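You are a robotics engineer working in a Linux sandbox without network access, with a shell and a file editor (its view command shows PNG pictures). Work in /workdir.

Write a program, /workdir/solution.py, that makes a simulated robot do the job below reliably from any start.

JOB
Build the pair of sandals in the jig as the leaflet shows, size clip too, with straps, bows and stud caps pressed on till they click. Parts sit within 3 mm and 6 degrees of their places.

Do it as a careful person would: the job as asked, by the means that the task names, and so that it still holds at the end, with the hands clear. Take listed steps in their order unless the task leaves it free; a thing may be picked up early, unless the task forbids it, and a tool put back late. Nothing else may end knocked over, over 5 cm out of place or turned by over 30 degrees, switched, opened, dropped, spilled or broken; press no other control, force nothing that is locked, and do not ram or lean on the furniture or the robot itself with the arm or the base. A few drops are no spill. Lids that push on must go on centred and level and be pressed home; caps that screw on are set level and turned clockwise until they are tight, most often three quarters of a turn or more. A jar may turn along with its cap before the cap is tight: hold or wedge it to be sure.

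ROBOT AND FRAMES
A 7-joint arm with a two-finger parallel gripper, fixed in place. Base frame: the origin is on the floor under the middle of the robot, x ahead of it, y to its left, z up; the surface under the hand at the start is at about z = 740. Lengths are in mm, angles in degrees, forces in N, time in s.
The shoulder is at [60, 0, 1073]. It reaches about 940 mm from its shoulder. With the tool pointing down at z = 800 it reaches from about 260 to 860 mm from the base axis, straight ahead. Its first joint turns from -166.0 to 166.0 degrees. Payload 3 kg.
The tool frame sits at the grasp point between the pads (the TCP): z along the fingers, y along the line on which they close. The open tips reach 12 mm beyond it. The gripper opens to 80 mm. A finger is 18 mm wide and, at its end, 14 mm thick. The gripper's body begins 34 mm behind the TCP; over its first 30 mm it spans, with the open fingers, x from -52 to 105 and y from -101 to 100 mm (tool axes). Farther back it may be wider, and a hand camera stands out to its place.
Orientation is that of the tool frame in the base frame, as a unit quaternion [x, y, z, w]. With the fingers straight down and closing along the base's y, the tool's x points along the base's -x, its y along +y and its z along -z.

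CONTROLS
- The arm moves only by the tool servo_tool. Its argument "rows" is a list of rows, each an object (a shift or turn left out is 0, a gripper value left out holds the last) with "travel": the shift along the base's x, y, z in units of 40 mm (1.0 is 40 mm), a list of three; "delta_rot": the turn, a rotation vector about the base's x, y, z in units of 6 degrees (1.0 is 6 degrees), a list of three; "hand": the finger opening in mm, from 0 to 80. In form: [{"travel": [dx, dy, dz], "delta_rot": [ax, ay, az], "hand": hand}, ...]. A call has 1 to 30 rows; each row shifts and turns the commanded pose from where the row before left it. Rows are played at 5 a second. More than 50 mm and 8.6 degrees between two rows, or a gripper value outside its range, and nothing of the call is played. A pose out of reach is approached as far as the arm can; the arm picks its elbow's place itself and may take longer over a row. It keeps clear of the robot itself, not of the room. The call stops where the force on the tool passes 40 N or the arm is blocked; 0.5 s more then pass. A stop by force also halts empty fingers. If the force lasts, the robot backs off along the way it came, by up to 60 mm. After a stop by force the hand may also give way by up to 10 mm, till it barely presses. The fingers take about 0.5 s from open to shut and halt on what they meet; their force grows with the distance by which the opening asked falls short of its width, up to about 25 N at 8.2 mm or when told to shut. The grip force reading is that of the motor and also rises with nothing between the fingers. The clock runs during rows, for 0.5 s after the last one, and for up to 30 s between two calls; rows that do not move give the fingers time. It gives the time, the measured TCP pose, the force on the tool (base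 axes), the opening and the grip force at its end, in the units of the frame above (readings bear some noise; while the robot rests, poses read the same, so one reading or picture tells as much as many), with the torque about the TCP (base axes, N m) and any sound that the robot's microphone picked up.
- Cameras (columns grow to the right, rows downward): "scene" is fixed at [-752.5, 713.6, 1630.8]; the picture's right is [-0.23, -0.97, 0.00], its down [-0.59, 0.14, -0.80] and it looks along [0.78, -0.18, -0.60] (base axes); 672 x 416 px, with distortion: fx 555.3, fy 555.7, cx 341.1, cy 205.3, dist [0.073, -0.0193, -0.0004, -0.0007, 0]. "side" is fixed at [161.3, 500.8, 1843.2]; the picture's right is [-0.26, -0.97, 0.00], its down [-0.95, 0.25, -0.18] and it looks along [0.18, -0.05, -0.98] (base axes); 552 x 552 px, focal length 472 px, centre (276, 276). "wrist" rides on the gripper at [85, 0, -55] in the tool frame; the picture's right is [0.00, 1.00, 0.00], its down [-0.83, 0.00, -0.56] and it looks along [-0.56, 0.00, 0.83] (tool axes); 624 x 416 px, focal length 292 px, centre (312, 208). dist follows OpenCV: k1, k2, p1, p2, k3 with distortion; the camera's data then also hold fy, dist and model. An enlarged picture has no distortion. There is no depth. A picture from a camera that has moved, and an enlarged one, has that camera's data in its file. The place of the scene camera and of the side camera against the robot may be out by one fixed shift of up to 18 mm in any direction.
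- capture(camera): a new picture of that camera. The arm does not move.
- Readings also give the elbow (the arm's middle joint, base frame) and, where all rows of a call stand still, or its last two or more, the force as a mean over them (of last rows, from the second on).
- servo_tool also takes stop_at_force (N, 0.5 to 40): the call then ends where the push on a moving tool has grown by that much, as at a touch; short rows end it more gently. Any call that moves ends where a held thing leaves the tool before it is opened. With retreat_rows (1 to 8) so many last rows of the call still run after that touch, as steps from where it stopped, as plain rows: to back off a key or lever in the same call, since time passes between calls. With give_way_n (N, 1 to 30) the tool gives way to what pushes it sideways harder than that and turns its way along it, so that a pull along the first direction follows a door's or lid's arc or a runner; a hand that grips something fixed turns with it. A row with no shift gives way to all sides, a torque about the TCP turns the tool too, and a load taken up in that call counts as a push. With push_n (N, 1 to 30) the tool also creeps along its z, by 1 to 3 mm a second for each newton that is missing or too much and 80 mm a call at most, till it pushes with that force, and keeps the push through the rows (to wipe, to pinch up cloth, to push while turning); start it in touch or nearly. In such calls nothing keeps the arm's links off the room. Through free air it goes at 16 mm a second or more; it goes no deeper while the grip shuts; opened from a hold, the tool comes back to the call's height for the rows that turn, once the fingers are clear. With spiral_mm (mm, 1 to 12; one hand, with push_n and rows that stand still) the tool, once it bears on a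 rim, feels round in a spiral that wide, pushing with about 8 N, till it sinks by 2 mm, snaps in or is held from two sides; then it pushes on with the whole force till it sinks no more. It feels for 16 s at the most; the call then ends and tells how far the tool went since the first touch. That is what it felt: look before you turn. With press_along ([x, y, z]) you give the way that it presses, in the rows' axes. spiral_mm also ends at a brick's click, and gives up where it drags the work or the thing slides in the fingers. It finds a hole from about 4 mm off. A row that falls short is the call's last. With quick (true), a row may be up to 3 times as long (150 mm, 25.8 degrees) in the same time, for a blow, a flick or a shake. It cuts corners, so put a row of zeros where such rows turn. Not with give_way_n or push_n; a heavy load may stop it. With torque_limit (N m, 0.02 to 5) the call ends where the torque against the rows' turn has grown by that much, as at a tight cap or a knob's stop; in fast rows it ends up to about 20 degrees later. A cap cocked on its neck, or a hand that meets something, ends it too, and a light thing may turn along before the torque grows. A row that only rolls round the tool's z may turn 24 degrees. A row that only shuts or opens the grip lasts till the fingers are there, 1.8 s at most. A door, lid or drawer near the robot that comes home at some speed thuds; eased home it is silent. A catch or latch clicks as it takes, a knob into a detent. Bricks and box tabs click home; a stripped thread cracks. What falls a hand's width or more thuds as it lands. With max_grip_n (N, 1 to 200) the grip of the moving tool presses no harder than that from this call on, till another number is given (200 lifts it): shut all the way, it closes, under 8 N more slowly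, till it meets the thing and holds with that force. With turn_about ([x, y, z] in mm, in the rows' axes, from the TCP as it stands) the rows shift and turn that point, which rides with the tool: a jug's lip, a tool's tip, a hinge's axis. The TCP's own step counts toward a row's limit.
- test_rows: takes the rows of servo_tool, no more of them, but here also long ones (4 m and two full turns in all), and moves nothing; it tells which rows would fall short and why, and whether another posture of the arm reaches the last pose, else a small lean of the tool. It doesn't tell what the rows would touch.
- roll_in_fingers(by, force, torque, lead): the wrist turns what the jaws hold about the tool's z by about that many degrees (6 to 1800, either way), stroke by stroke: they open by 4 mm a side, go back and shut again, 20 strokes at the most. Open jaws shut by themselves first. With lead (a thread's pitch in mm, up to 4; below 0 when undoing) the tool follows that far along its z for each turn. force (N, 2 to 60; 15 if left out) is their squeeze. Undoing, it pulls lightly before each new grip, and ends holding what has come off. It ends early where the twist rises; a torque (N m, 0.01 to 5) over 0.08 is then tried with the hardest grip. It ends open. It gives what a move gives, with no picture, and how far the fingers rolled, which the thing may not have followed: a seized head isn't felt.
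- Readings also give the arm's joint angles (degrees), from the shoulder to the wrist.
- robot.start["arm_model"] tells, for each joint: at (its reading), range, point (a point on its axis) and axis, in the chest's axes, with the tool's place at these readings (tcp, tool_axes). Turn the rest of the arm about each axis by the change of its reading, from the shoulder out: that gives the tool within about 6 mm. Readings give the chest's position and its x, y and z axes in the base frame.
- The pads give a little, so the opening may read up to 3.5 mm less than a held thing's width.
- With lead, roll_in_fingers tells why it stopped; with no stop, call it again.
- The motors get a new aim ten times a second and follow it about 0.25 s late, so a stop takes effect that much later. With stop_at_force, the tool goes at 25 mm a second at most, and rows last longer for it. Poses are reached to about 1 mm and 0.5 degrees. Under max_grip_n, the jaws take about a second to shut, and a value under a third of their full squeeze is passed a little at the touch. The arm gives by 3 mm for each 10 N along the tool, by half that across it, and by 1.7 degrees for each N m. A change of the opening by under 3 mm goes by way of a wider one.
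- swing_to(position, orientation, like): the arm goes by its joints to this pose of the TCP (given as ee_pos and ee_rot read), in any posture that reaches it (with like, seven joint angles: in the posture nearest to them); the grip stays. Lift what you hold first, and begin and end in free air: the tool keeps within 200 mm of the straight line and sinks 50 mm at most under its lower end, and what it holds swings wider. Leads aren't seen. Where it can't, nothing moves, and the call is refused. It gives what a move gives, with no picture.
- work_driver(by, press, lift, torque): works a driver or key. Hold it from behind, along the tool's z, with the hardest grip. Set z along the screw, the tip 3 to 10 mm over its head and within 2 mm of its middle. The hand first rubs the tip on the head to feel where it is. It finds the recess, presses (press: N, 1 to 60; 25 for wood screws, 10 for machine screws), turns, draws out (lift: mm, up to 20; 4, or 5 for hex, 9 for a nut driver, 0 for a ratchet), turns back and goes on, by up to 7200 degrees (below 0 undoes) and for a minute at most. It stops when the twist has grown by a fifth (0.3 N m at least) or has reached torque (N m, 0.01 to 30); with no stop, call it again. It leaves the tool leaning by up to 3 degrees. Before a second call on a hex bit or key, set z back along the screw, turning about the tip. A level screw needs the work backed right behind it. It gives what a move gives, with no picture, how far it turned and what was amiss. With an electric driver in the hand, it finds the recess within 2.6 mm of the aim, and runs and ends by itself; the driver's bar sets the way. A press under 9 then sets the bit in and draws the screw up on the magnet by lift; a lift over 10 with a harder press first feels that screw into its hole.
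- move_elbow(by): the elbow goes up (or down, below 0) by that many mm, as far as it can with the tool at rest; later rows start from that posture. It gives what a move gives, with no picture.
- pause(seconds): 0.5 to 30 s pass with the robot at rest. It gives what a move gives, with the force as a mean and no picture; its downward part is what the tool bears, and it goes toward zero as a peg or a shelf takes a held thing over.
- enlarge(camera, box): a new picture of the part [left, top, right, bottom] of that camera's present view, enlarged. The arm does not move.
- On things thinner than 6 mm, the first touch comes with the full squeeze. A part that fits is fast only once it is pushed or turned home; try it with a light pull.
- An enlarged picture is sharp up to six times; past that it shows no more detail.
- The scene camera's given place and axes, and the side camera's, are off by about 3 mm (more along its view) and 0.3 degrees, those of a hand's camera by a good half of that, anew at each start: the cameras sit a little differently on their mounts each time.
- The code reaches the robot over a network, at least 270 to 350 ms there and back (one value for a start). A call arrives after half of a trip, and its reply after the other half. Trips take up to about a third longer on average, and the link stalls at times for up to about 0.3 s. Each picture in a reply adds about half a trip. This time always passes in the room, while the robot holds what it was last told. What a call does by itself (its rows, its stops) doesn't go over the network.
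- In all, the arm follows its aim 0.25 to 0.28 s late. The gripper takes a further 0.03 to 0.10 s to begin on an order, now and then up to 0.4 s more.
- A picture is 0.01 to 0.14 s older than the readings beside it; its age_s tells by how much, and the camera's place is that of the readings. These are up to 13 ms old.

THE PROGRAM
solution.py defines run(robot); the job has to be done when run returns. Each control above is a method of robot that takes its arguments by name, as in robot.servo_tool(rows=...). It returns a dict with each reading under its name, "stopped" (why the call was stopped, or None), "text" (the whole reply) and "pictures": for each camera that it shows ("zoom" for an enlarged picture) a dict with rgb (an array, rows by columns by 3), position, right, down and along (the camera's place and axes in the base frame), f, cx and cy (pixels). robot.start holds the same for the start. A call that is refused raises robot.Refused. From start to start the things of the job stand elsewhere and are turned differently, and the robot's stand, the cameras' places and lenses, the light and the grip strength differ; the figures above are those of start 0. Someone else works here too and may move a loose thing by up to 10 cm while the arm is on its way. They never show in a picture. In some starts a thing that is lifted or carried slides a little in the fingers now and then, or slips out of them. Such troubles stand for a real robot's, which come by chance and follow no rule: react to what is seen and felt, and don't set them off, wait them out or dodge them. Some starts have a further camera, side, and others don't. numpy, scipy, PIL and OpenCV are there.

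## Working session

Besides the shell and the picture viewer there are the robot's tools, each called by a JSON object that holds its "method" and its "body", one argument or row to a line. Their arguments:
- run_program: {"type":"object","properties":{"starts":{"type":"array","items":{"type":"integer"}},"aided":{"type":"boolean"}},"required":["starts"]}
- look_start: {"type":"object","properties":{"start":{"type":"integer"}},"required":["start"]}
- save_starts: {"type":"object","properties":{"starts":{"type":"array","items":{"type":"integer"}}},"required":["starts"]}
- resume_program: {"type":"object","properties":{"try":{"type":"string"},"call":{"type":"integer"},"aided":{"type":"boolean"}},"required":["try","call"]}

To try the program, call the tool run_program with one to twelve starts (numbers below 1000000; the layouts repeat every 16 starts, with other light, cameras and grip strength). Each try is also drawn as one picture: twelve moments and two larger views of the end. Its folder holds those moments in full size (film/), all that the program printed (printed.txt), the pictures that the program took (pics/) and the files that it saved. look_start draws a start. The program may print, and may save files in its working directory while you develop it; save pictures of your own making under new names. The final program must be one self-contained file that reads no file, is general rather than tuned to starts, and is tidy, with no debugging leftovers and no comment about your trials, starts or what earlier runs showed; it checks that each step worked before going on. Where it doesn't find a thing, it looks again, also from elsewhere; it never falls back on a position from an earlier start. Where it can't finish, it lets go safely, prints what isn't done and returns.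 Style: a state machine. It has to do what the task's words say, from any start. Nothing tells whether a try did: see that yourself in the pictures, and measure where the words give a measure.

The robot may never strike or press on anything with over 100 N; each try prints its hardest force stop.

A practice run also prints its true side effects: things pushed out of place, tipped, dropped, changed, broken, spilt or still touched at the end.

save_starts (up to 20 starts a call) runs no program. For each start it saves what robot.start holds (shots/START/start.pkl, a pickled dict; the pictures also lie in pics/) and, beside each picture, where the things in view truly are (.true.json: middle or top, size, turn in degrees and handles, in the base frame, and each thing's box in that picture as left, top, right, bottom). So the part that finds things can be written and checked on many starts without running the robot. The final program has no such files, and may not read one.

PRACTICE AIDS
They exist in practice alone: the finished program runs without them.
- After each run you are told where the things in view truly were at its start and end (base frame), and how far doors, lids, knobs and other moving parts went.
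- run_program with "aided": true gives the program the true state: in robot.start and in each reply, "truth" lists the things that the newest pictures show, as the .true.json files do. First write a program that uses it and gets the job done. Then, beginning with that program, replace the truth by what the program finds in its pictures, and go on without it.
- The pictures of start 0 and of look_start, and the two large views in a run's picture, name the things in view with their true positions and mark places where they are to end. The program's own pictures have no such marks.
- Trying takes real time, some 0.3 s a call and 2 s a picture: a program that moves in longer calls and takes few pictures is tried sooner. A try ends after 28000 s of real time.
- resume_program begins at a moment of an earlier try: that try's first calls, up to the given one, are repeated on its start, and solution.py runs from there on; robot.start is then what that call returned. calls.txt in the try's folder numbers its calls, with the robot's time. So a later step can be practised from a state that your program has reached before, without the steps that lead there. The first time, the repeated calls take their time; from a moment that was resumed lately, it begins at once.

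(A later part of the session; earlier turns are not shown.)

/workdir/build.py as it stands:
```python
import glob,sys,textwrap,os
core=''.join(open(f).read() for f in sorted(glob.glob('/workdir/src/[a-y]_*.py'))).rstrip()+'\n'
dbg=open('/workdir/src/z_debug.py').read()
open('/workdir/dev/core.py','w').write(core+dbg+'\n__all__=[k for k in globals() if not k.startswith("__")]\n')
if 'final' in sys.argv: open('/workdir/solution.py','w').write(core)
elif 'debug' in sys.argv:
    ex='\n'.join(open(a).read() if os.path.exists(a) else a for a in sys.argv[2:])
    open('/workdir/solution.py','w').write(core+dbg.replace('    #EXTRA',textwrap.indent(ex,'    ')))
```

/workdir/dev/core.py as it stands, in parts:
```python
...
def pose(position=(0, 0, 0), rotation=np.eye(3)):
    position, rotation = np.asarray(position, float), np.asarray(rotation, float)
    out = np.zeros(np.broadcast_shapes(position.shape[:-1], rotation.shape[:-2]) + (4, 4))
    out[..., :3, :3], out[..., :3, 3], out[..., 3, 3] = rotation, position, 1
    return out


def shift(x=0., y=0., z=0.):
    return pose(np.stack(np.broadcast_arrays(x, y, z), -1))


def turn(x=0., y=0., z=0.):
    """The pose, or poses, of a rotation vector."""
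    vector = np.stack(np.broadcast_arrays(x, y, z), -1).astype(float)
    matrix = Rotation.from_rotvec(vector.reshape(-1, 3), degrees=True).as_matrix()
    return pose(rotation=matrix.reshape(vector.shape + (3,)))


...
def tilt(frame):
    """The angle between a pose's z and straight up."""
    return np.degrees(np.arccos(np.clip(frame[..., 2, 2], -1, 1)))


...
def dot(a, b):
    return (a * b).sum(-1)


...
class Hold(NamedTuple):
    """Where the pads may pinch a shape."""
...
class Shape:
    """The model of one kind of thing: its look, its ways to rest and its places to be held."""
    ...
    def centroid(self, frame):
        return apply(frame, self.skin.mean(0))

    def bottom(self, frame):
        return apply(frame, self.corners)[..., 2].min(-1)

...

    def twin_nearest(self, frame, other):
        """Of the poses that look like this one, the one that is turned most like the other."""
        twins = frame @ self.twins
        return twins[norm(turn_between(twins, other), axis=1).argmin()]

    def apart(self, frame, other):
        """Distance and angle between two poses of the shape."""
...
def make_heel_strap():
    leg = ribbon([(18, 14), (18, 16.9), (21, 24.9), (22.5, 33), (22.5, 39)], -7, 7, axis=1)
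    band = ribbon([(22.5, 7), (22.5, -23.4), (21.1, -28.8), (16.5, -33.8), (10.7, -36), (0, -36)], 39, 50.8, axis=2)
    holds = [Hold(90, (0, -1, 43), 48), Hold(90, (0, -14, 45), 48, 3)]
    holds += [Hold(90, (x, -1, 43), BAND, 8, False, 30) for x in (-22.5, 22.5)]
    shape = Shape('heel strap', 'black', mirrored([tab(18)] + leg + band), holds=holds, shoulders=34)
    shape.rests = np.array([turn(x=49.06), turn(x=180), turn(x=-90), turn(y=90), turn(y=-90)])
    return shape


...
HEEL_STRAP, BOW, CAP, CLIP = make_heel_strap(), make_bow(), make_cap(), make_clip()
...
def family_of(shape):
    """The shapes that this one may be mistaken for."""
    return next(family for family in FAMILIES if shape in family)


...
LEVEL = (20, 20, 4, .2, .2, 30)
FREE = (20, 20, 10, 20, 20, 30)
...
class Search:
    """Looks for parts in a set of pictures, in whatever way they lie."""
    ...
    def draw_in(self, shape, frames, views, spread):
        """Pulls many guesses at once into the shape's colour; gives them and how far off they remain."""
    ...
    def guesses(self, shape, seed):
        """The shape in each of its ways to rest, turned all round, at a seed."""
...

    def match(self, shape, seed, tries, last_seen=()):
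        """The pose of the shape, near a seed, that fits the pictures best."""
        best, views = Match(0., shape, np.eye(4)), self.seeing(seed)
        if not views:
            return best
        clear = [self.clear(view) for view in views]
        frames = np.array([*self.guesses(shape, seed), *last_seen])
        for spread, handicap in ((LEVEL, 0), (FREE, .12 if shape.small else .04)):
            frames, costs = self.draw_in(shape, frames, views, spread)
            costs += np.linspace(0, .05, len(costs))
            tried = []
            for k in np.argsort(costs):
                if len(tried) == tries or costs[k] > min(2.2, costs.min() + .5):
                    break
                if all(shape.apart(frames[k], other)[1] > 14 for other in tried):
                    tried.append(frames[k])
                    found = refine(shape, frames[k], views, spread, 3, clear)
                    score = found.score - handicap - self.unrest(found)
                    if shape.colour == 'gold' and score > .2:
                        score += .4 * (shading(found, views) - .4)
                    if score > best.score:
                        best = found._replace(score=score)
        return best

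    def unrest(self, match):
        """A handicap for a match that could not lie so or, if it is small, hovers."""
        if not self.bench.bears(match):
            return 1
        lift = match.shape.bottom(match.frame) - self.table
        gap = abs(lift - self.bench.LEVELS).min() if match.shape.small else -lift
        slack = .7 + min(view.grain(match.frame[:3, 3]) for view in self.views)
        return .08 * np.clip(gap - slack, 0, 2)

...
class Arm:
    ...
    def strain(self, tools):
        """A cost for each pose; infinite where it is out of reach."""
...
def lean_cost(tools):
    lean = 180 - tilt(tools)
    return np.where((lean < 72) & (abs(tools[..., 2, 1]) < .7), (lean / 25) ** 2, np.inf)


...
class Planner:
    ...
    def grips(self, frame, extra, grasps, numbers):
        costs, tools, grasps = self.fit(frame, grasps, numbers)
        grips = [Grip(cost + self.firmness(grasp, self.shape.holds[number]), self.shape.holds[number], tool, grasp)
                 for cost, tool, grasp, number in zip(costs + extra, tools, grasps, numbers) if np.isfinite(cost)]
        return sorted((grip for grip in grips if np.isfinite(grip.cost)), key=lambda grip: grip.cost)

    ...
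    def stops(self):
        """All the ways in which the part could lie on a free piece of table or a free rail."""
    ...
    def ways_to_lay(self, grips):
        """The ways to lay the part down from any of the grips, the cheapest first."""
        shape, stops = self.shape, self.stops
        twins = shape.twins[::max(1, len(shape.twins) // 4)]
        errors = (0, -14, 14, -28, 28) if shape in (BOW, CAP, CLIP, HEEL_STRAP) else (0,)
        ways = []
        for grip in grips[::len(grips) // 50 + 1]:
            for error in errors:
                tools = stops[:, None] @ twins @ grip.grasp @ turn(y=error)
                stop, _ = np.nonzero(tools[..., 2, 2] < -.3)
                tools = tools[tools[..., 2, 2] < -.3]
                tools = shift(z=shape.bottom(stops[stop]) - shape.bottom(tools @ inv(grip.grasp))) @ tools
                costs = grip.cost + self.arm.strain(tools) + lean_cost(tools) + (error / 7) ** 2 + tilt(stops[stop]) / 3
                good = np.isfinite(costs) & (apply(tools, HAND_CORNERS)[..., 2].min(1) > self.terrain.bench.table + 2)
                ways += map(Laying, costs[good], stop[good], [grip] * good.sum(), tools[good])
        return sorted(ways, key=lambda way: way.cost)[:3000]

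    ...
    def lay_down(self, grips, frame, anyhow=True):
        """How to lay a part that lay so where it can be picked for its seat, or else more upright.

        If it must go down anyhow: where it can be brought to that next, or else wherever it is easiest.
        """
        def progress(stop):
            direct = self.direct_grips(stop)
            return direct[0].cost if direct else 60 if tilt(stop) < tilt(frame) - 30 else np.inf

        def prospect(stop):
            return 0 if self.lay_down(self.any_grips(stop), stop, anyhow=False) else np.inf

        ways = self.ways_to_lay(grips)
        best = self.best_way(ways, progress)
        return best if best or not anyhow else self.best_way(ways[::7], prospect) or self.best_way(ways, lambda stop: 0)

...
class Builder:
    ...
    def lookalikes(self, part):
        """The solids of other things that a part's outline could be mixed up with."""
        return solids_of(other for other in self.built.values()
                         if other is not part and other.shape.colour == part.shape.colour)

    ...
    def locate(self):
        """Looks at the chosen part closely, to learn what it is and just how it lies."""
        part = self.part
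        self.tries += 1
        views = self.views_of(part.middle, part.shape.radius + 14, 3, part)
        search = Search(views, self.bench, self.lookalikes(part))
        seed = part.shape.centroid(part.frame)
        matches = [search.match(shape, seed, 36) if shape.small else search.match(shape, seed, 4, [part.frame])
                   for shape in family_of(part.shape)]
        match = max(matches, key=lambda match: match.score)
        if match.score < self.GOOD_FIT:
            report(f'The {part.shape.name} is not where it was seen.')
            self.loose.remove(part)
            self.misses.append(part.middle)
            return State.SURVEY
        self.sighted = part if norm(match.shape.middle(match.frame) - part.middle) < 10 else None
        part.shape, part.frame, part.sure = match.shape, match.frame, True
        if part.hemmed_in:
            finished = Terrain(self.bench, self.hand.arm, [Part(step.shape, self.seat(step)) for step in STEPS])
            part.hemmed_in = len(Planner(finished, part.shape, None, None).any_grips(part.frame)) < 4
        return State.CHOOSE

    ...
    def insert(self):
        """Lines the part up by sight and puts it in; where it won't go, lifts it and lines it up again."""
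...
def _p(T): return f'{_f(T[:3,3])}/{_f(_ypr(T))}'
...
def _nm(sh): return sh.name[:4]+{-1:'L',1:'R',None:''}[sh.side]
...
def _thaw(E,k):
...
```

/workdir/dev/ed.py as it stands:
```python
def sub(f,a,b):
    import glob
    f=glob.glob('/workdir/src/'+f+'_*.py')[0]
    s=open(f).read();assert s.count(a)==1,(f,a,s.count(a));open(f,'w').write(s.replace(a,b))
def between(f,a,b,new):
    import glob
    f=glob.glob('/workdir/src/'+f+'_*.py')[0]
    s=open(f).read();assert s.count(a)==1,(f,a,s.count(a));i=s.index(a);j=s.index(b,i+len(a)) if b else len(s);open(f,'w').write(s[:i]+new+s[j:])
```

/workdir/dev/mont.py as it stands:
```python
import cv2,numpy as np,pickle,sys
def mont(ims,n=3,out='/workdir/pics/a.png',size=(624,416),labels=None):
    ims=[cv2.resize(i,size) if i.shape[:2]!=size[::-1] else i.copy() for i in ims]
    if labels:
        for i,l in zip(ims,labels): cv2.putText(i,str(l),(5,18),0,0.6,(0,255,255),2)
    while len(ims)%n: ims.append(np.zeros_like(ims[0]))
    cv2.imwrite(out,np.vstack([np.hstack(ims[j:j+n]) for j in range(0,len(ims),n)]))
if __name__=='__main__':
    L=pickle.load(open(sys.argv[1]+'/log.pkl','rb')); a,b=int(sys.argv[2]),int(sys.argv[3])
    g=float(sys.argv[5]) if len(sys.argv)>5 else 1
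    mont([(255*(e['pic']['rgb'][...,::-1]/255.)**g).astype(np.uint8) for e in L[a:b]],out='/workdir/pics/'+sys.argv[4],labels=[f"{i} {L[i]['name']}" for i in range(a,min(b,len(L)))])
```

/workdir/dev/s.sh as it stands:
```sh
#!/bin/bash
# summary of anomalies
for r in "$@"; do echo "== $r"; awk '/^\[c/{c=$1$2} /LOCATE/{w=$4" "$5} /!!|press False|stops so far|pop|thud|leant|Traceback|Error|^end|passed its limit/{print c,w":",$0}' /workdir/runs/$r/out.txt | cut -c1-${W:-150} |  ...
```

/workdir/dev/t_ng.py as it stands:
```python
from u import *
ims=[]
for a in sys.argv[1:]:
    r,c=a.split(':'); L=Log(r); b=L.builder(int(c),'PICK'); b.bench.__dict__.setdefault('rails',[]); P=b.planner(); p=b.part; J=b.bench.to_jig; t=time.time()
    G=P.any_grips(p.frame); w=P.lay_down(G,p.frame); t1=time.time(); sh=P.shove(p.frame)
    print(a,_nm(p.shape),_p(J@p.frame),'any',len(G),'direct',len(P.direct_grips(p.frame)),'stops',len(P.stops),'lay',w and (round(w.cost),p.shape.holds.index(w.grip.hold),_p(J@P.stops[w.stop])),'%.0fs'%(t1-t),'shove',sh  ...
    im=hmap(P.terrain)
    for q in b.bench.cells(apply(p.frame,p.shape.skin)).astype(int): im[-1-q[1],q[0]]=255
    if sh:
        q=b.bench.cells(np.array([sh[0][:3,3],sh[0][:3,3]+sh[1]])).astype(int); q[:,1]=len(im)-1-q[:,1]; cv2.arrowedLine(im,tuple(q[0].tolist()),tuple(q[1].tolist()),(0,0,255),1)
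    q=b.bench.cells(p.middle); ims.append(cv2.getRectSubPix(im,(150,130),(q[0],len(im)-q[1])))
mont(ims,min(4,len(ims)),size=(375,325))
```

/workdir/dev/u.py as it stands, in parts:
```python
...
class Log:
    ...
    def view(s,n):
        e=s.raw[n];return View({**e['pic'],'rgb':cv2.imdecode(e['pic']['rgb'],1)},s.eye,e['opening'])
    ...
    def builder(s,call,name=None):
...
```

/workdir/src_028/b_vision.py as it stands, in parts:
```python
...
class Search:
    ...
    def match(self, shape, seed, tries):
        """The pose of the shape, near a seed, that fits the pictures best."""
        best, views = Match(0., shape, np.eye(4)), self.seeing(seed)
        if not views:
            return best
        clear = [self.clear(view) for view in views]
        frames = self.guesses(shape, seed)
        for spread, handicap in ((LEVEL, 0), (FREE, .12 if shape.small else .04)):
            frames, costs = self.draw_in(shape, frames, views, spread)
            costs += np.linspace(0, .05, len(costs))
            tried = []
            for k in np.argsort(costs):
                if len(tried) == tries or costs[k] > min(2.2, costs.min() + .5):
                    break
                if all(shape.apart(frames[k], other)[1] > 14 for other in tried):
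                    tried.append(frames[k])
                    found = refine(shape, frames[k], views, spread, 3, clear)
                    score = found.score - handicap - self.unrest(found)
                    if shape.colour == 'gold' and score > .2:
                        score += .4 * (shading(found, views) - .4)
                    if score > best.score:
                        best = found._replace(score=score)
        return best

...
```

```bash
cd /workdir && cat > /tmp/e1.py <<'E'
import sys; sys.path.insert(0,'dev')
from ed import *
sub('a','''    def twin_nearest(self''','''    def stage(self, frame):
        """The number of the way to rest that a pose is most like. The later ones take more regripping."""
        ups = (self.rests[:, None] @ self.twins)[..., 2, :3]
        return dot(ups, frame[..., None, None, 2, :3]).max(-1).argmax(-1)

    def twin_nearest(self''')
sub('a','''    shape = Shape('heel strap', 'black',''','''    holds += [Hold(0, (x, 0, 25), 14, 14, False) for x in (-21, 21)]
    shape = Shape('heel strap', 'black',''')
sub('a',"turn(x=-90), turn(y=90), turn(y=-90)])","turn(x=-90), turn(y=81.5), turn(y=-81.5)])")
sub('c','''        errors = (0, -14, 14, -28, 28) if shape in (BOW, CAP, CLIP, HEEL_STRAP) else (0,)
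        ways = []
        for grip in grips[::len(grips) // 50 + 1]:
            for error in errors:
                tools = stops[:, None] @ twins @ grip.grasp @ turn(y=error)
                stop, _ = np.nonzero(tools[..., 2, 2] < -.3)
                tools = tools[tools[..., 2, 2] < -.3]
                tools = shift(z=shape.bottom(stops[stop]) - shape.bottom(tools @ inv(grip.grasp))) @ tools
                costs = grip.cost + self.arm.strain(tools) + lean_cost(tools) + (error / 7) ** 2 + tilt(stops[stop]) / 3
''','''        stages = shape.stage(stops)
        topples = np.where(shape.small, 28, 42 * (tilt(stops) > 30))  # from how far askew it falls into each
        ways = []
        for grip in grips[::len(grips) // 50 + 1]:
            for error in range(-42, 43, 14):
                tools = stops[:, None] @ twins @ grip.grasp @ turn(y=error)
                stop, twin = np.nonzero((tools[..., 2, 2] < -.3) & (topples >= abs(error))[:, None])
                tools = tools[stop, twin]
                tools = shift(z=shape.bottom(stops[stop]) - shape.bottom(tools @ inv(grip.grasp))) @ tools
                costs = grip.cost + self.arm.strain(tools) + lean_cost(tools) + (error / 7) ** 2 + 30 * stages[stop]
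''')
sub('c',"60 if tilt(stop) < tilt(frame) - 30 else np.inf","60 if self.shape.stage(stop) < self.shape.stage(frame) else np.inf")
sub('c',"where it can be picked for its seat, or else more upright.","where it can be picked for its seat, or else a stage nearer to that.")
sub('b','''    def match(self, shape, seed, tries, last_seen=()):
        """The pose of the shape, near a seed, that fits the pictures best."""''','''    def match(self, shape, seed, tries, odd_poses=()):
        """The pose of the shape, near a seed, that fits the pictures best."""''')
sub('b','''        frames = np.array([*self.guesses(shape, seed), *last_seen])
        for spread, handicap in ((LEVEL, 0), (FREE, .12 if shape.small else .04)):
            frames, costs = self.draw_in(shape, frames, views, spread)
''','''        frames = self.guesses(shape, seed)
        for spread, handicap, more in ((LEVEL, 0, ()), (FREE, .12 if shape.small else .04, odd_poses)):
            frames, costs = self.draw_in(shape, np.array([*frames, *more]), views, spread)
''')
sub('b','''    def unrest(self, match):''','''    def identify(self, part):
        """The best match for a part among all that it could be, in close pictures."""
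        seed, matches = part.shape.centroid(part.frame), []
        tumbled = pose(rotation=Rotation.random(400, 0).as_matrix())
        for shape in family_of(part.shape):
            if shape.small:
                matches.append(self.match(shape, seed, 36))
            elif shape.side:
                matches.append(self.match(shape, seed, 4, [part.frame]))
            else:
                matches.append(self.match(shape, seed, 8, pose(seed - shape.centroid(tumbled)) @ tumbled))
        return max(matches, key=lambda match: match.score)

    def unrest(self, match):''')
sub('e','''        search = Search(views, self.bench, self.lookalikes(part))
        seed = part.shape.centroid(part.frame)
        matches = [search.match(shape, seed, 36) if shape.small else search.match(shape, seed, 4, [part.frame])
                   for shape in family_of(part.shape)]
        match = max(matches, key=lambda match: match.score)
''','''        match = Search(views, self.bench, self.lookalikes(part)).identify(part)
''')
E
python3 /tmp/e1.py && python3 build.py && cd dev && time python3 t_ng.py 031_start48:453 031_start53:700 031_start49:723 031_start49:760; ls
```

```text
031_start48:453 toe  -200,116.9,39.5/117.9,-0.1,152 any 148 direct 0 stops 324 lay (122, 4, '386,150.1,7.5/-95.4,88,0.5') 2s shove ('-206,126,21', '0,0,-1', '42,24,0') 0s
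031_start53:700 heel 290.7,-201.5,7.7/103.7,-89.9,-3.1 any 144 direct 0 stops 540 lay (104, 1, '92,-200.6,50.8/165,0.2,-179.9') 1s shove ('250,-216,59', '-0.1,-0.2,-1', '42,24,0') 1s
031_start49:723 heel -122.9,161.7,19.1/6.6,3.1,-81.5 any 27 direct 0 stops 540 lay (132, 5, '62.4,-193.8,50.8/-155,0,180') 1s shove ('-144,151,60', '0,0,-1', '27,-7,0') 0s
031_start49:760 heel -123,161.9,19/6.6,3.1,-81.6 any 26 direct 0 stops 540 lay (132, 5, '62.4,-193.8,50.8/-155,0,180') 1s shove ('-144,151,60', '0,0,-1', '27,-7,0') 0s
base0.py
c1.py
clips.py
core.py
drop.py
ed.py
exp1.py
jq.py
l.sh
m1.py
m2.py
m3.py
m4.py
m5.py
mont.py
mv.py
mv2.py
o.sh
s.sh
sole.npy
t_cal.py
t_cal2.py
t_cal3.py
t_cf.py
t_cls.py
t_dr.py
t_dr2.py
t_h.py
t_ih.py
t_ih2.py
t_loc.py
t_ng.py
t_ng2.py
t_plan.py
t_pop.py
t_rack.py
t_re.py
t_rest.py
t_seed.py
t_sh.py
t_slide.py
t_survey.py
t_sv.py
tt.py
tt2.py
u.py
v.py
x1.py
x2.py
x3.py
x4.py
x5.py
real	0m8.262s
user	0m8.132s
sys	0m0.372s
```

```bash
cd /workdir/dev && cat > t_id.py <<'E'
from u import *
for r in sys.argv[1:]:
    L=Log(r); S=L.states; out=[]
    for k,e in enumerate(S[:-1]):
        if e['name']!='LOCATE': continue
        b=L.builder(e['call'],'LOCATE'); p=b.part
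        if p.shape.small: continue
        n=S[k+1]; views=[L.view(i) for i in range(e['view'],n['view'])]
        if len(views)<3: continue
        b.bench.__dict__.setdefault('rails',[])
        t=time.time(); m=Search(views,b.bench,b.lookalikes(p)).identify(p); t=time.time()-t
        q=_thaw(L.E,[i for i,x in enumerate(L.E) if x is n][0]).part
        d,a=m.shape.apart(m.frame,q.frame)
        if m.shape is not q.shape or d>.7 or a>2 or m.score<.55: print(r,e['call'],e['view'],_nm(q.shape),_p(b.bench.to_jig@q.frame),'->',_nm(m.shape),'%.2f'%m.score,_p(b.bench.to_jig@m.frame),'%.1f %.1f'%(d,a))
        out.append(t)
    print(r,len(out),'time %.1f max %.1f'%(np.mean(out),max(out)))
E
(OMP_NUM_THREADS=1 python3 t_id.py 031_start51 031_start48 031_start49 031_start50 > /tmp/a.txt 2>&1 & OMP_NUM_THREADS=1 python3 t_id.py 031_start52 031_start53 031_start55 > /tmp/b.txt 2>&1; wait); cat /tmp/a.txt /tmp/b.txt; ls ../runs | tail -20
```

```text
031_start51 444 136 inst -282,34.1,5.4/0.8,-0.2,0 -> inst 0.53 -282,34.1,5.4/0.8,-0.2,-0.1 0.0 0.0
031_start51 489 151 inst -98.8,21.2,8.7/179,0.1,0 -> inst 0.67 -127.9,21.5,32.4/-0.1,-0.2,79.8 1.5 79.8
031_start51 515 164 inst 48.5,-34.4,31.2/1.9,87.8,-1 -> inst 0.14 63.1,-40,20.1/-22.7,87.9,-3.2 11.6 26.9
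031_start51 541 177 inst -100.2,21.1,8.9/179.6,0.2,0 -> inst 0.67 -128,21.2,32.4/-0.2,-0.4,79.7 0.4 79.7
031_start51 35 time 1.0 max 1.7
031_start48 28 time 0.9 max 1.5
031_start49 531 151 inst 252.8,70,5.7/0.5,0,-0.1 -> inst 0.53 252.8,70,5.7/0.5,0,-0.1 0.0 0.0
031_start49 39 time 1.0 max 1.4
Traceback (most recent call last):
  File "/workdir/dev/t_id.py", line 3, in <module>
    L=Log(r); S=L.states; out=[]
  File "/workdir/dev/u.py", line 21, in __init__
    s.d=glob.glob(f'/workdir/runs/{d}')[0];s.E=[];f=open(s.d+'/log.pkl','rb')
        ~~~~~~~~~~~~~~~~~~~~~~~~~~~~~~~^^^
IndexError: list index out of range
031_start52 577 178 toe  -480,-147.1,12.3/59,88,-1.7 -> toe  0.00 19.9,-690.1,-740.2/45,0,-0.1 1023.8 88.7
031_start52 603 191 toe  -71.7,18.4,49.8/91.4,-0.1,152 -> toe  0.00 19.9,-690.1,-740.2/45,0,-0.1 1041.7 154.3
031_start52 629 204 toe  -36,-46.7,22.6/-47.2,88.1,-1.1 -> toe  0.13 -57.5,-43.2,24.8/31.9,88,-2.1 6.6 78.2
031_start52 655 217 toe  -526,19.9,6.6/105.8,87.9,0 -> toe  0.17 -500.6,20.1,51.2/69.6,9.5,-13.8 66.4 90.7
031_start52 681 230 toe  -526.7,36.2,13.8/16.8,88,-2.3 -> toe  0.21 -517.9,-7.9,39.1/-176,-22.8,-161.5 17.9 114.8
031_start52 707 243 inst 47.6,-32.8,38.1/-10.8,79.5,10.4 -> inst 0.14 46.1,-37.3,40.4/-178.8,75,-171.1 11.2 27.5
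031_start52 734 256 toe  -64.5,-27.2,79.2/52,79.1,105.8 -> toe  0.18 -28.5,2.9,52.7/-81.8,47.1,-15.7 20.6 115.8
031_start52 760 269 inst -72,-27.2,64.5/92.4,-1.5,165.5 -> inst 0.10 -75.3,9.4,30.5/-85.8,-7.8,89 6.6 105.8
031_start52 23 time 0.6 max 1.7
031_start53 667 176 heel 379.5,-189.2,7.6/-165.5,-90,89.4 -> toe  0.13 251.4,-197.5,38.6/-37.6,26.3,129.7 91.6 135.2
031_start53 35 time 0.9 max 1.5
031_start55 20 time 0.9 max 1.5
027_start46
028_start48
028_start49
028_start50
028_start51
028_start52
028_start53
029_start48
029_start49
029_start51
029_start52
029_start53
029_start54
030_start53
031_start48
031_start49
031_start51
031_start52
031_start53
031_start55
```

```bash
cd /workdir && (cd dev && ls /tmp/sv_*.pkl | wc -l && timeout 550 python3 t_plan.py 2>&1 | cut -c1-200 | tail -20); python3 build.py debug
```

```text
16
020_start24 heel(-113,162) c17 w3 l16 VIA
020_start25 heel(245,211) c1 w48 l1 VIA | heel(-421,66) c12 w3 l14 VIA | bow(-22,-159) c14 w12 l10
020_start26 bow(39,-143) c13 w12 l0 | bow(85,145) c14 w12 l5
020_start27 heel(312,135) c9 w3 l11 VIA | bow(74,-155) c13 w12 l5
020_start28 heel(73,137) c14 w48 l19 | size(62,-167) c3 w12 l10 VIA
020_start29 heel(-72,-106) c13 w3 l3 VIA | size(0,172) c14 w11 l25
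023_start46 bow(128,104) c12 w34 l0 VIA | stud(-123,15) c12 w14 l15 | size(66,112) c8 w12 l0 VIA
020_start39 heel(387,175) c1 w48 l16 VIA | bow(-87,-182) c14 w12 l10 | size(-13,149) c4 w12 l0 VIA
023_start47 heel(-268,142) c19 w48 l4 | heel(141,37) c9 w3 l11 VIA | bow(-29,-168) c13 w12 l5
028_start48 heel(338,236) c12 w3 l11 VIA
028_start49 toe (267,175) c11 w16 l25 | heel(102,107) c16 w48 l10 | bow(-27,-149) c14 w12 l5 | size(-23,134) c4 w12 l15 VIA
028_start50 toe (257,161) c14 w54 l35 VIA | heel(167,170) c7 w48 l26 VIA | bow(49,-183) c12 w12 l5 | size(-16,188) c25 w16 l20 VIA
028_start52 heel(-291,151) c23 w3 l24 VIA
028_start51 heel(141,149) c9 w3 l14 VIA | heel(-213,85) c0 w48 l6 VIA
028_start53 toe (309,216) c15 w54 l35 | heel(91,149) c11 w48 l9 | heel(-392,178) c22 w3 l26 VIA
029_start54 toe (342,156) c18 w16 l35 | heel(-105,144) c13 w3 l19 VIA | bow(260,166) c24 w34 l30 VIA
```

{"method": "run_program", "body": {
  "starts": [56,57,58,59,60,61,62,63],
  "aided": false
}}

```text
start 56: the program ran to its end; ended at 1232 s after 718 calls; force stops 0; side effects: none; picture: runs/032_start56/film.png
truly, at the start (base frame, mm): rubber outsole middle [598.0, 181.0, 772.0], turned -53.0 degrees; cork midsole middle [297.0, 488.0, 766.0], turned -45.0 degrees; pink footbed middle [706.0, 38.0, 762.0], turned -53.0 degrees; rubber outsole middle [361.0, 424.0, 772.0], turned -45.0 degrees; cork midsole middle [652.0, 110.0, 766.0], turned -53.0 degrees; pink footbed middle [233.0, 552.0, 762.0], turned -45.0 degrees; size clip middle [186.0, 449.0, 747.0], turned 161.0 degrees; heel strap middle [513.0, 681.0, 748.0], turned -39.0 degrees; instep strap middle [409.0, 610.0, 774.0], turned -46.0 degrees; toe strap middle [678.0, 454.0, 762.0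], turned 62.0 degrees; pink bow middle [237.0, 392.0, 745.0], turned -103.0 degrees; gold stud cap middle [422.0, 215.0, 746.0], turned -25.0 degrees; heel strap middle [579.0, 555.0, 748.0], turned -145.0 degrees; instep strap middle [766.0, 227.0, 774.0], turned -47.0 degrees; toe strap middle [781.0, 346.0, 762.0], turned -85.0 degrees; pink bow middle [327.0, 302.0, 745.0], turned -89.0 degrees
truly, at the end (base frame, mm): rubber outsole middle [512.0, 394.0, 764.0], turned -45.0 degrees; cork midsole middle [511.0, 394.0, 765.0], turned -45.0 degrees; pink footbed middle [511.0, 394.0, 773.0], turned -45.0 degrees; rubber outsole middle [577.0, 326.0, 764.0], turned -44.0 degrees; cork midsole middle [577.0, 326.0, 765.0], turned -44.0 degrees; pink footbed middle [576.0, 326.0, 773.0], turned -44.0 degrees; size clip middle [458.0, 340.0, 810.0], turned 136.0 degrees; heel strap middle [538.0, 287.0, 788.0], turned -44.0 degrees; instep strap middle [510.0, 393.0, 790.0], turned -45.0 degrees; toe strap middle [536.0, 419.0, 784.0], turned 134.0 degrees; pink bow middle [601.0, 351.0, 808.0], turned -44.0 degrees; gold stud cap middle [510.0, 393.0, 821.0], turned -5.0 degrees; heel strap middle [472.0, 355.0, 788.0], turned -45.0 degrees; instep strap middle [575.0, 325.0, 790.0], turned -44.0 degrees; toe strap middle [601.0, 351.0, 784.0], turned -44.0 degrees; pink bow middle [536.0, 419.0, 808.0], turned -46.0 degrees
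Both sandals are built.

start 57: the program ran to its end; ended at 2480 s after 1019 calls; force stops 0; side effects: none; picture: runs/032_start57/film.png
truly, at the start (base frame, mm): rubber outsole middle [418.0, 297.0, 772.0], turned -44.0 degrees; cork midsole middle [123.0, 594.0, 766.0], turned -38.0 degrees; pink footbed middle [549.0, 173.0, 762.0], turned -44.0 degrees; rubber outsole middle [194.0, 539.0, 772.0], turned -38.0 degrees; cork midsole middle [483.0, 235.0, 766.0], turned -44.0 degrees; pink footbed middle [52.0, 650.0, 762.0], turned -38.0 degrees; size clip middle [529.0, 509.0, 747.0], turned -172.0 degrees; heel strap middle [117.0, 812.0, 748.0], turned -14.0 degrees; instep strap middle [235.0, 698.0, 774.0], turned -45.0 degrees; toe strap middle [303.0, 770.0, 762.0], turned 169.0 degrees; pink bow middle [240.0, 370.0, 745.0], turned 17.0 degrees; gold stud cap middle [524.0, 562.0, 746.0], turned 51.0 degrees; heel strap middle [690.0, 443.0, 748.0], turned -132.0 degrees; instep strap middle [604.0, 321.0, 774.0], turned -43.0 degrees; toe strap middle [397.0, 150.0, 762.0], turned -91.0 degrees; pink bow middle [300.0, 234.0, 745.0], turned -152.0 degrees
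truly, at the end (base frame, mm): rubber outsole middle [334.0, 500.0, 764.0], turned -45.0 degrees; cork midsole middle [335.0, 499.0, 765.0], turned -45.0 degrees; pink footbed middle [335.0, 499.0, 773.0], turned -45.0 degrees; rubber outsole middle [401.0, 432.0, 764.0], turned -45.0 degrees; cork midsole middle [401.0, 431.0, 765.0], turned -45.0 degrees; pink footbed middle [401.0, 431.0, 773.0], turned -45.0 degrees; size clip middle [529.0, 509.0, 747.0], turned -172.0 degrees; heel strap middle [296.0, 460.0, 788.0], turned -45.0 degrees; instep strap middle [333.0, 498.0, 790.0], turned -45.0 degrees; toe strap middle [359.0, 524.0, 784.0], turned -45.0 degrees; pink bow middle [240.0, 370.0, 745.0], turned 17.0 degrees; gold stud cap middle [524.0, 562.0, 746.0], turned 51.0 degrees; heel strap middle [69.0, 486.0, 765.0], turned 180.0 degrees; instep strap middle [400.0, 430.0, 790.0], turned -45.0 degrees; toe strap middle [426.0, 456.0, 784.0], turned -44.0 degrees; pink bow middle [300.0, 234.0, 745.0], turned -152.0 degrees
Not done: right heel strap, left bow, right bow, left stud cap, right stud cap, left size clip

start 58: the program ran to its end; ended at 1381 s after 775 calls; force stops 0; side effects: none; picture: runs/032_start58/film.png
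truly, at the start (base frame, mm): rubber outsole middle [416.0, 359.0, 772.0], turned -40.0 degrees; cork midsole middle [102.0, 667.0, 766.0], turned -57.0 degrees; pink footbed middle [553.0, 243.0, 762.0], turned -40.0 degrees; rubber outsole middle [151.0, 591.0, 772.0], turned -57.0 degrees; cork midsole middle [484.0, 301.0, 766.0], turned -40.0 degrees; pink footbed middle [53.0, 742.0, 762.0], turned -57.0 degrees; size clip middle [266.0, 448.0, 747.0], turned -125.0 degrees; heel strap middle [269.0, 794.0, 756.0], turned -30.0 degrees; instep strap middle [235.0, 769.0, 774.0], turned -45.0 degrees; toe strap middle [353.0, 744.0, 762.0], turned 165.0 degrees; pink bow middle [294.0, 409.0, 745.0], turned 51.0 degrees; gold stud cap middle [214.0, 447.0, 746.0], turned 12.0 degrees; heel strap middle [677.0, 497.0, 748.0], turned 16.0 degrees; instep strap middle [619.0, 402.0, 774.0], turned -45.0 degrees; toe strap middle [737.0, 475.0, 762.0], turned -146.0 degrees; pink bow middle [530.0, 579.0, 745.0], turned 44.0 degrees
truly, at the end (base frame, mm): rubber outsole middle [335.0, 572.0, 764.0], turned -45.0 degrees; cork midsole middle [334.0, 572.0, 765.0], turned -45.0 degrees; pink footbed middle [334.0, 572.0, 773.0], turned -45.0 degrees; rubber outsole middle [402.0, 504.0, 764.0], turned -45.0 degrees; cork midsole middle [402.0, 504.0, 765.0], turned -45.0 degrees; pink footbed middle [402.0, 504.0, 773.0], turned -45.0 degrees; size clip middle [281.0, 519.0, 810.0], turned -46.0 degrees; heel strap middle [295.0, 533.0, 788.0], turned -45.0 degrees; instep strap middle [333.0, 571.0, 790.0], turned -45.0 degrees; toe strap middle [359.0, 597.0, 784.0], turned 135.0 degrees; pink bow middle [427.0, 529.0, 808.0], turned -44.0 degrees;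 gold stud cap middle [401.0, 503.0, 821.0], turned 10.0 degrees; heel strap middle [363.0, 465.0, 788.0], turned -45.0 degrees; instep strap middle [401.0, 503.0, 790.0], turned -45.0 degrees; toe strap middle [427.0, 529.0, 784.0], turned -45.0 degrees; pink bow middle [359.0, 597.0, 808.0], turned -45.0 degrees
Both sandals are built.

start 59: the program ran to its end; ended at 1623 s after 917 calls; force stops 0; side effects: none; picture: runs/032_start59/film.png
truly, at the start (base frame, mm): rubber outsole middle [496.0, 303.0, 772.0], turned -50.0 degrees; cork midsole middle [160.0, 573.0, 766.0], turned -40.0 degrees; pink footbed middle [611.0, 164.0, 762.0], turned -50.0 degrees; rubber outsole middle [228.0, 515.0, 772.0], turned -40.0 degrees; cork midsole middle [553.0, 234.0, 766.0], turned -50.0 degrees; pink footbed middle [91.0, 632.0, 762.0], turned -40.0 degrees; size clip middle [248.0, 434.0, 747.0], turned 34.0 degrees; heel strap middle [418.0, 704.0, 748.0], turned -52.0 degrees; instep strap middle [306.0, 680.0, 774.0], turned -40.0 degrees; toe strap middle [510.0, 595.0, 762.0], turned -113.0 degrees; pink bow middle [381.0, 305.0, 745.0], turned 79.0 degrees; gold stud cap middle [576.0, 522.0, 746.0], turned 119.0 degrees; heel strap middle [754.0, 342.0, 748.0], turned 66.0 degrees; instep strap middle [657.0, 346.0, 774.0], turned -45.0 degrees; toe strap middle [636.0, 472.0, 762.0], turned 90.0 degrees; pink bow middle [328.0, 385.0, 745.0], turned 110.0 degrees
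truly, at the end (base frame, mm): rubber outsole middle [404.0, 501.0, 764.0], turned -44.0 degrees; cork midsole middle [405.0, 501.0, 765.0], turned -44.0 degrees; pink footbed middle [405.0, 501.0, 773.0], turned -44.0 degrees; rubber outsole middle [472.0, 434.0, 764.0], turned -45.0 degrees; cork midsole middle [473.0, 434.0, 765.0], turned -45.0 degrees; pink footbed middle [473.0, 434.0, 773.0], turned -45.0 degrees; size clip middle [351.0, 447.0, 810.0], turned 135.0 degrees; heel strap middle [366.0, 461.0, 788.0], turned -44.0 degrees; instep strap middle [403.0, 499.0, 790.0], turned -44.0 degrees; toe strap middle [429.0, 526.0, 784.0], turned -44.0 degrees; pink bow middle [429.0, 526.0, 808.0], turned 135.0 degrees; gold stud cap middle [403.0, 499.0, 821.0], turned 147.0 degrees; heel strap middle [434.0, 394.0, 788.0], turned -45.0 degrees; instep strap middle [471.0, 432.0, 790.0], turned -45.0 degrees; toe strap middle [498.0, 458.0, 784.0], turned 135.0 degrees; pink bow middle [498.0, 458.0, 808.0], turned 135.0 degrees
Both sandals are built.

start 60: the program ran to its end; ended at 1432 s after 839 calls; force stops 0; side effects: none; picture: runs/032_start60/film.png
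truly, at the start (base frame, mm): rubber outsole middle [551.0, 220.0, 772.0], turned -41.0 degrees; cork midsole middle [261.0, 533.0, 766.0], turned -43.0 degrees; pink footbed middle [687.0, 102.0, 762.0], turned -41.0 degrees; rubber outsole middle [326.0, 472.0, 772.0], turned -43.0 degrees; cork midsole middle [619.0, 161.0, 766.0], turned -41.0 degrees; pink footbed middle [195.0, 595.0, 762.0], turned -43.0 degrees; size clip middle [435.0, 234.0, 747.0], turned 144.0 degrees; heel strap middle [520.0, 597.0, 748.0], turned -15.0 degrees; instep strap middle [338.0, 656.0, 774.0], turned -46.0 degrees; toe strap middle [402.0, 699.0, 762.0], turned 83.0 degrees; pink bow middle [178.0, 437.0, 745.0], turned -112.0 degrees; gold stud cap middle [245.0, 366.0, 746.0], turned -176.0 degrees; heel strap middle [657.0, 442.0, 748.0], turned 179.0 degrees; instep strap middle [740.0, 264.0, 774.0], turned -46.0 degrees; toe strap middle [760.0, 379.0, 762.0], turned 118.0 degrees; pink bow middle [575.0, 546.0, 745.0], turned 85.0 degrees
truly, at the end (base frame, mm): rubber outsole middle [475.0, 429.0, 764.0], turned -46.0 degrees; cork midsole middle [475.0, 429.0, 765.0], turned -46.0 degrees; pink footbed middle [475.0, 429.0, 773.0], turned -46.0 degrees; rubber outsole middle [543.0, 361.0, 764.0], turned -45.0 degrees; cork midsole middle [543.0, 362.0, 765.0], turned -45.0 degrees; pink footbed middle [543.0, 362.0, 773.0], turned -45.0 degrees; size clip middle [421.0, 376.0, 810.0], turned -46.0 degrees; heel strap middle [436.0, 390.0, 788.0], turned -46.0 degrees; instep strap middle [474.0, 428.0, 790.0], turned -46.0 degrees; toe strap middle [500.0, 454.0, 784.0], turned 134.0 degrees; pink bow middle [568.0, 386.0, 808.0], turned 135.0 degrees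; gold stud cap middle [542.0, 360.0, 821.0], turned -170.0 degrees; heel strap middle [504.0, 323.0, 788.0], turned -46.0 degrees; instep strap middle [542.0, 360.0, 790.0], turned -45.0 degrees; toe strap middle [568.0, 386.0, 784.0], turned 135.0 degrees; pink bow middle [500.0, 454.0, 808.0], turned 133.0 degrees
Both sandals are built.

start 61: the program ran to its end; ended at 1331 s after 735 calls; force stops 0; side effects: none; picture: runs/032_start61/film.png
truly, at the start (base frame, mm): rubber outsole middle [512.0, 214.0, 772.0], turned -49.0 degrees; cork midsole middle [202.0, 517.0, 766.0], turned -43.0 degrees; pink footbed middle [630.0, 78.0, 762.0], turned -49.0 degrees; rubber outsole middle [267.0, 455.0, 772.0], turned -43.0 degrees; cork midsole middle [571.0, 146.0, 766.0], turned -49.0 degrees; pink footbed middle [136.0, 578.0, 762.0], turned -43.0 degrees; size clip middle [560.0, 519.0, 747.0], turned 4.0 degrees; heel strap middle [303.0, 737.0, 748.0], turned -44.0 degrees; instep strap middle [311.0, 626.0, 774.0], turned -40.0 degrees; toe strap middle [404.0, 714.0, 762.0], turned 11.0 degrees; pink bow middle [368.0, 214.0, 745.0], turned 41.0 degrees; gold stud cap middle [515.0, 507.0, 746.0], turned -29.0 degrees; heel strap middle [313.0, 372.0, 755.0], turned 169.0 degrees; instep strap middle [684.0, 302.0, 774.0], turned -35.0 degrees; toe strap middle [406.0, 157.0, 762.0], turned 143.0 degrees; pink bow middle [140.0, 384.0, 745.0], turned -125.0 degrees
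truly, at the end (base frame, mm): rubber outsole middle [406.0, 430.0, 764.0], turned -45.0 degrees; cork midsole middle [406.0, 430.0, 765.0], turned -45.0 degrees; pink footbed middle [406.0, 430.0, 773.0], turned -45.0 degrees; rubber outsole middle [473.0, 361.0, 764.0], turned -46.0 degrees; cork midsole middle [473.0, 361.0, 765.0], turned -46.0 degrees; pink footbed middle [473.0, 361.0, 773.0], turned -46.0 degrees; size clip middle [352.0, 376.0, 810.0], turned -44.0 degrees; heel strap middle [434.0, 323.0, 788.0], turned -46.0 degrees; instep strap middle [405.0, 428.0, 790.0], turned -45.0 degrees; toe strap middle [431.0, 455.0, 784.0], turned 134.0 degrees; pink bow middle [431.0, 455.0, 808.0], turned 134.0 degrees; gold stud cap middle [405.0, 428.0, 821.0], turned -177.0 degrees; heel strap middle [367.0, 390.0, 788.0], turned -44.0 degrees; instep strap middle [472.0, 360.0, 790.0], turned -46.0 degrees; toe strap middle [498.0, 386.0, 784.0], turned 134.0 degrees; pink bow middle [498.0, 386.0, 808.0], turned 134.0 degrees
Both sandals are built.

start 62: the program ran to its end; ended at 1551 s after 834 calls; force stops 0; side effects: none; picture: runs/032_start62/film.png
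truly, at the start (base frame, mm): rubber outsole middle [265.0, 323.0, 772.0], turned -45.0 degrees; cork midsole middle [-29.0, 683.0, 766.0], turned -44.0 degrees; pink footbed middle [392.0, 196.0, 762.0], turned -45.0 degrees; rubber outsole middle [36.0, 621.0, 772.0], turned -44.0 degrees; cork midsole middle [328.0, 260.0, 766.0], turned -45.0 degrees; pink footbed middle [-95.0, 745.0, 762.0], turned -44.0 degrees; size clip middle [354.0, 571.0, 747.0], turned -54.0 degrees; heel strap middle [251.0, 642.0, 755.0], turned -40.0 degrees; instep strap middle [130.0, 810.0, 774.0], turned -27.0 degrees; toe strap middle [64.0, 479.0, 762.0], turned -26.0 degrees; pink bow middle [-26.0, 538.0, 745.0], turned 55.0 degrees; gold stud cap middle [361.0, 661.0, 746.0], turned 111.0 degrees; heel strap middle [585.0, 444.0, 748.0], turned -14.0 degrees; instep strap middle [433.0, 411.0, 774.0], turned -46.0 degrees; toe strap middle [516.0, 275.0, 762.0], turned -123.0 degrees; pink bow middle [391.0, 521.0, 745.0], turned -36.0 degrees
truly, at the end (base frame, mm): rubber outsole middle [191.0, 571.0, 764.0], turned -45.0 degrees; cork midsole middle [191.0, 571.0, 765.0], turned -45.0 degrees; pink footbed middle [191.0, 571.0, 773.0], turned -45.0 degrees; rubber outsole middle [261.0, 504.0, 764.0], turned -45.0 degrees; cork midsole middle [261.0, 504.0, 765.0], turned -45.0 degrees; pink footbed middle [261.0, 504.0, 773.0], turned -45.0 degrees; size clip middle [138.0, 517.0, 810.0], turned 135.0 degrees; heel strap middle [152.0, 532.0, 788.0], turned -45.0 degrees; instep strap middle [189.0, 570.0, 790.0], turned 137.0 degrees; toe strap middle [215.0, 596.0, 784.0], turned -45.0 degrees; pink bow middle [215.0, 596.0, 808.0], turned -45.0 degrees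; gold stud cap middle [260.0, 502.0, 821.0], turned 107.0 degrees; heel strap middle [222.0, 465.0, 788.0], turned -45.0 degrees; instep strap middle [260.0, 502.0, 790.0], turned -45.0 degrees; toe strap middle [286.0, 529.0, 784.0], turned -45.0 degrees; pink bow middle [286.0, 529.0, 808.0], turned -45.0 degrees
Both sandals are built.

start 63: the program ran to its end; ended at 1175 s after 678 calls; force stops 0; side effects: none; picture: runs/032_start63/film.png
truly, at the start (base frame, mm): rubber outsole middle [524.0, 241.0, 772.0], turned -41.0 degrees; cork midsole middle [219.0, 544.0, 766.0], turned -36.0 degrees; pink footbed middle [660.0, 123.0, 762.0], turned -41.0 degrees; rubber outsole middle [291.0, 491.0, 772.0], turned -36.0 degrees; cork midsole middle [592.0, 182.0, 766.0], turned -41.0 degrees; pink footbed middle [146.0, 597.0, 762.0], turned -36.0 degrees; size clip middle [354.0, 270.0, 747.0], turned -143.0 degrees; heel strap middle [384.0, 721.0, 748.0], turned 78.0 degrees; instep strap middle [345.0, 648.0, 774.0], turned -44.0 degrees; toe strap middle [304.0, 788.0, 762.0], turned -127.0 degrees; pink bow middle [335.0, 333.0, 745.0], turned -127.0 degrees; gold stud cap middle [130.0, 462.0, 746.0], turned 32.0 degrees; heel strap middle [600.0, 358.0, 756.0], turned 139.0 degrees; instep strap middle [721.0, 331.0, 774.0], turned -27.0 degrees; toe strap middle [605.0, 500.0, 762.0], turned 161.0 degrees; pink bow middle [387.0, 242.0, 745.0], turned -140.0 degrees
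truly, at the end (base frame, mm): rubber outsole middle [440.0, 466.0, 764.0], turned -46.0 degrees; cork midsole middle [440.0, 466.0, 765.0], turned -46.0 degrees; pink footbed middle [440.0, 466.0, 773.0], turned -46.0 degrees; rubber outsole middle [509.0, 397.0, 764.0], turned -45.0 degrees; cork midsole middle [509.0, 397.0, 765.0], turned -44.0 degrees; pink footbed middle [509.0, 397.0, 773.0], turned -44.0 degrees; size clip middle [385.0, 413.0, 810.0], turned -46.0 degrees; heel strap middle [400.0, 428.0, 788.0], turned -46.0 degrees; instep strap middle [439.0, 465.0, 790.0], turned -46.0 degrees; toe strap middle [533.0, 422.0, 784.0], turned 136.0 degrees; pink bow middle [465.0, 491.0, 808.0], turned -45.0 degrees; gold stud cap middle [439.0, 465.0, 821.0], turned -31.0 degrees; heel strap middle [470.0, 358.0, 788.0], turned -44.0 degrees; instep strap middle [508.0, 396.0, 790.0], turned -45.0 degrees; toe strap middle [465.0, 491.0, 784.0], turned 134.0 degrees; pink bow middle [533.0, 422.0, 808.0], turned -44.0 degrees
Both sandals are built.
```

```bash
cd /workdir; grep -n "right heel" runs/032_start57/out.txt | head -3; awk '/right heel/{f=1} f' runs/032_start57/out.txt | cut -c1-170 | head -70; W=130 N=8 dev/s.sh 032_start56 032_start58 032_start59 032_start60 032_start61 032_start62 032_start63
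```

```text
143:[c562 v157] LOCATE right heel strap | heel strap try 0 975s
148:[c590 v163] LOCATE right heel strap | heel strap try 1 1037s
154:[c620 v169] LOCATE right heel strap | heel strap try 2 1205s
[c562 v157] LOCATE right heel strap | heel strap try 0 975s
  -> heel 331.9,233.5,6/-142.7,-89.8,-173  toe :0.29 inst:0.24 heel:0.83 
[c568 v160] PICK
  grip cost 10 hold 1 pad 0,4 lean 30 strain 4 VIA 2s
[c579 v161] LAY_DOWN
[c590 v163] LOCATE right heel strap | heel strap try 1 1037s
  -> heel -206.5,-199.5,51.6/-94.7,0,179.9  toe :0.27 inst:0.25 heel:0.90 
[c597 v166] PICK
  grip cost 4 hold 0 pad -2,7 lean 35 strain 0 VIA 57s
[c607 v167] LAY_DOWN
    elbow 614 47,48,51,118,-35,19,-34,196,241,1245 -> 78,32,24,118,28,17,-79 75,234,1298 None
[c620 v169] LOCATE right heel strap | heel strap try 2 1205s
  -> heel -373.7,-191.4,7.7/145.7,-89.9,40.3  toe :0.29 inst:0.18 heel:0.85 
[c627 v172] LOCATE right heel strap | heel strap try 3 1216s
  -> heel -373.7,-191.5,7.7/149,-89.9,43.6  toe :0.26 inst:0.15 heel:0.80 
[c633 v175] PICK
  grip cost 6 hold 1 pad 0,4 lean 25 strain 2 VIA 3s
[c646 v176] LAY_DOWN
[c656 v178] LOCATE right heel strap | heel strap try 4 1259s
  -> heel -217.9,-203.8,51.7/-136.1,0,180  toe :0.24 inst:0.23 heel:0.85 
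[c663 v181] LOCATE right heel strap | heel strap try 5 1267s
  -> heel -217.9,-203.7,51.6/-136,0,179.9  toe :0.20 inst:0.26 heel:0.78 
[c669 v184] PICK
  grip cost 5 hold 0 pad 1,9 lean 30 strain 0 VIA 50s
[c681 v185] LAY_DOWN
  v186 in hand 0.07/0.84 moved -2.4,0.1,5.1/0.1,0,-0.1 w 47.4 
[c693 v187] LOCATE right heel strap | heel strap try 6 1407s
  -> heel 338.9,185.4,49.6/144.6,0,-179.8  toe :0.17 inst:0.18 heel:0.72 
[c700 v190] LOCATE right heel strap | heel strap try 7 1416s
  -> heel 339,185.4,50/144.8,0.2,-179.8  toe :0.18 inst:0.21 heel:0.67 
[c706 v193] PICK
  grip cost 9 hold 0 pad 1,10 lean 25 strain 3 VIA 41s
[c719 v194] LAY_DOWN
[c729 v196] LOCATE right heel strap | heel strap try 8 1528s
  -> heel -235,-185.9,51.3/45.1,-0.1,-179.9  toe :0.00 inst:0.20 heel:0.84 
[c736 v199] PICK
  grip cost 5 hold 0 pad 1,9 lean 30 strain 0 VIA 42s
[c749 v200] LAY_DOWN
[c759 v202] LOCATE right heel strap | heel strap try 9 1631s
  -> heel -235,-186,51.6/44.9,0,-179.9  toe :0.24 inst:0.24 heel:0.81 
[c766 v205] PICK
  grip cost 5 hold 0 pad 1,9 lean 30 strain 0 VIA 43s
[c777 v206] LAY_DOWN
[c787 v208] LOCATE right heel strap | heel strap try 10 1735s
  -> heel -234.8,-186.9,51.6/44.8,-0.1,180  toe :0.25 inst:0.21 heel:0.85 
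[c794 v211] PICK
  grip cost 5 hold 0 pad 1,9 lean 30 strain 0 VIA 40s
[c804 v212] LAY_DOWN
[c814 v214] LOCATE right heel strap | heel strap try 11 1833s
  -> heel -234.2,-187.2,51.6/44.9,-0.1,-179.9  toe :0.23 inst:0.21 heel:0.87 
[c821 v217] PICK
  grip cost 5 hold 0 pad 1,9 lean 30 strain 0 VIA 44s
[c831 v218] LAY_DOWN
[c841 v220] LOCATE right heel strap | heel strap try 12 1941s
  -> heel -235,-187.8,51.8/45.6,-0.1,-180  toe :0.26 inst:0.24 heel:0.85 
[c848 v223] PICK
  grip cost 5 hold 0 pad 1,9 lean 30 strain 0 VIA 45s
[c861 v224] LAY_DOWN
[c871 v226] LOCATE right heel strap | heel strap try 13 2051s
  -> heel -234.6,-187.8,51.6/45,-0.1,180  toe :0.26 inst:0.20 heel:0.85 
[c878 v229] PICK
  grip cost 5 hold 0 pad 1,9 lean 30 strain 0 VIA 41s
[c890 v230] LAY_DOWN
[c900 v232] LOCATE right heel strap | heel strap try 14 2151s
  -> heel -234.9,-187.3,51.7/45.3,-0.1,-179.9  toe :0.23 inst:0.21 heel:0.87 
[c907 v235] PICK
  grip cost 5 hold 0 pad 1,9 lean 30 strain 0 VIA 41s
[c919 v236] LAY_DOWN
[c929 v238] LOCATE right heel strap | heel strap try 15 2251s
  -> heel -234.6,-187,51.6/45.2,-0.1,-179.9  toe :0.24 inst:0.22 heel:0.87 
== 032_start56
[c717v179] left size: !! Both sandals are built.
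[c717v179] left size: end 1243s calls 718
== 032_start58
[c644v166] right bow:   press False 7-0 aim 0.3,0.4,8.3/-0.1,-0.1,0.1 end -0.3,0.2,2.9/-0.2,0,0.1
[c774v198] left size: !! Both sandals are built.
[c774v198] left size: end 1370s calls 775
== 032_start59
[c231v65] right footbed: !! carry: the part slipped from the fingers
[c426v120] right toe: !! carry: the part slipped from the fingers
[c916v234] left size: !! Both sandals are built.
[c916v234] left size: end 1517s calls 917
== 032_start60
[c539v146] left stud: !! The stud cap has moved.
[c579v155] right stud: !! The stud cap is not where it was seen.
[c637v176] right stud:     c645 {'heard': 'pop'} F -0.8,-0.1,5.6 w 0.0
[c661v178] right stud:     c686 {'heard': 'pop'} F -0.9,0.2,5.1 w 0.0
[c838v202] left size: !! Both sandals are built.
[c838v202] left size: end 1354s calls 839
== 032_start61
[c553v146] right bow:   press False 7-0 aim -0.2,-1.2,7.3/0.2,0.3,0.1 end -0.2,-1.1,4.2/0.1,0.2,0.1
[c627v162] right stud: !! The stud cap is not where it was seen.
[c734v195] left size: !! Both sandals are built.
[c734v195] left size: end 1257s calls 735
== 032_start62
[c143v41] right outsole: !! The right outsole is not in its place.
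[c465v121] right instep:   press False 3-0 aim 0.3,-0.5,18/-0.2,0.1,0.1 end 4.3,-0.7,15.6/-0.2,0.1,0.1
[c465v121] right instep:   press False 3-0 aim 0,0.6,17.8/-0.1,0.2,0 end -4.4,0.9,15.9/0.1,0,0
[c833v204] left size: !! Both sandals are built.
[c833v204] left size: end 1449s calls 834
== 032_start63
[c677v172] left size: !! Both sandals are built.
[c677v172] left size: end 1184s calls 678
```

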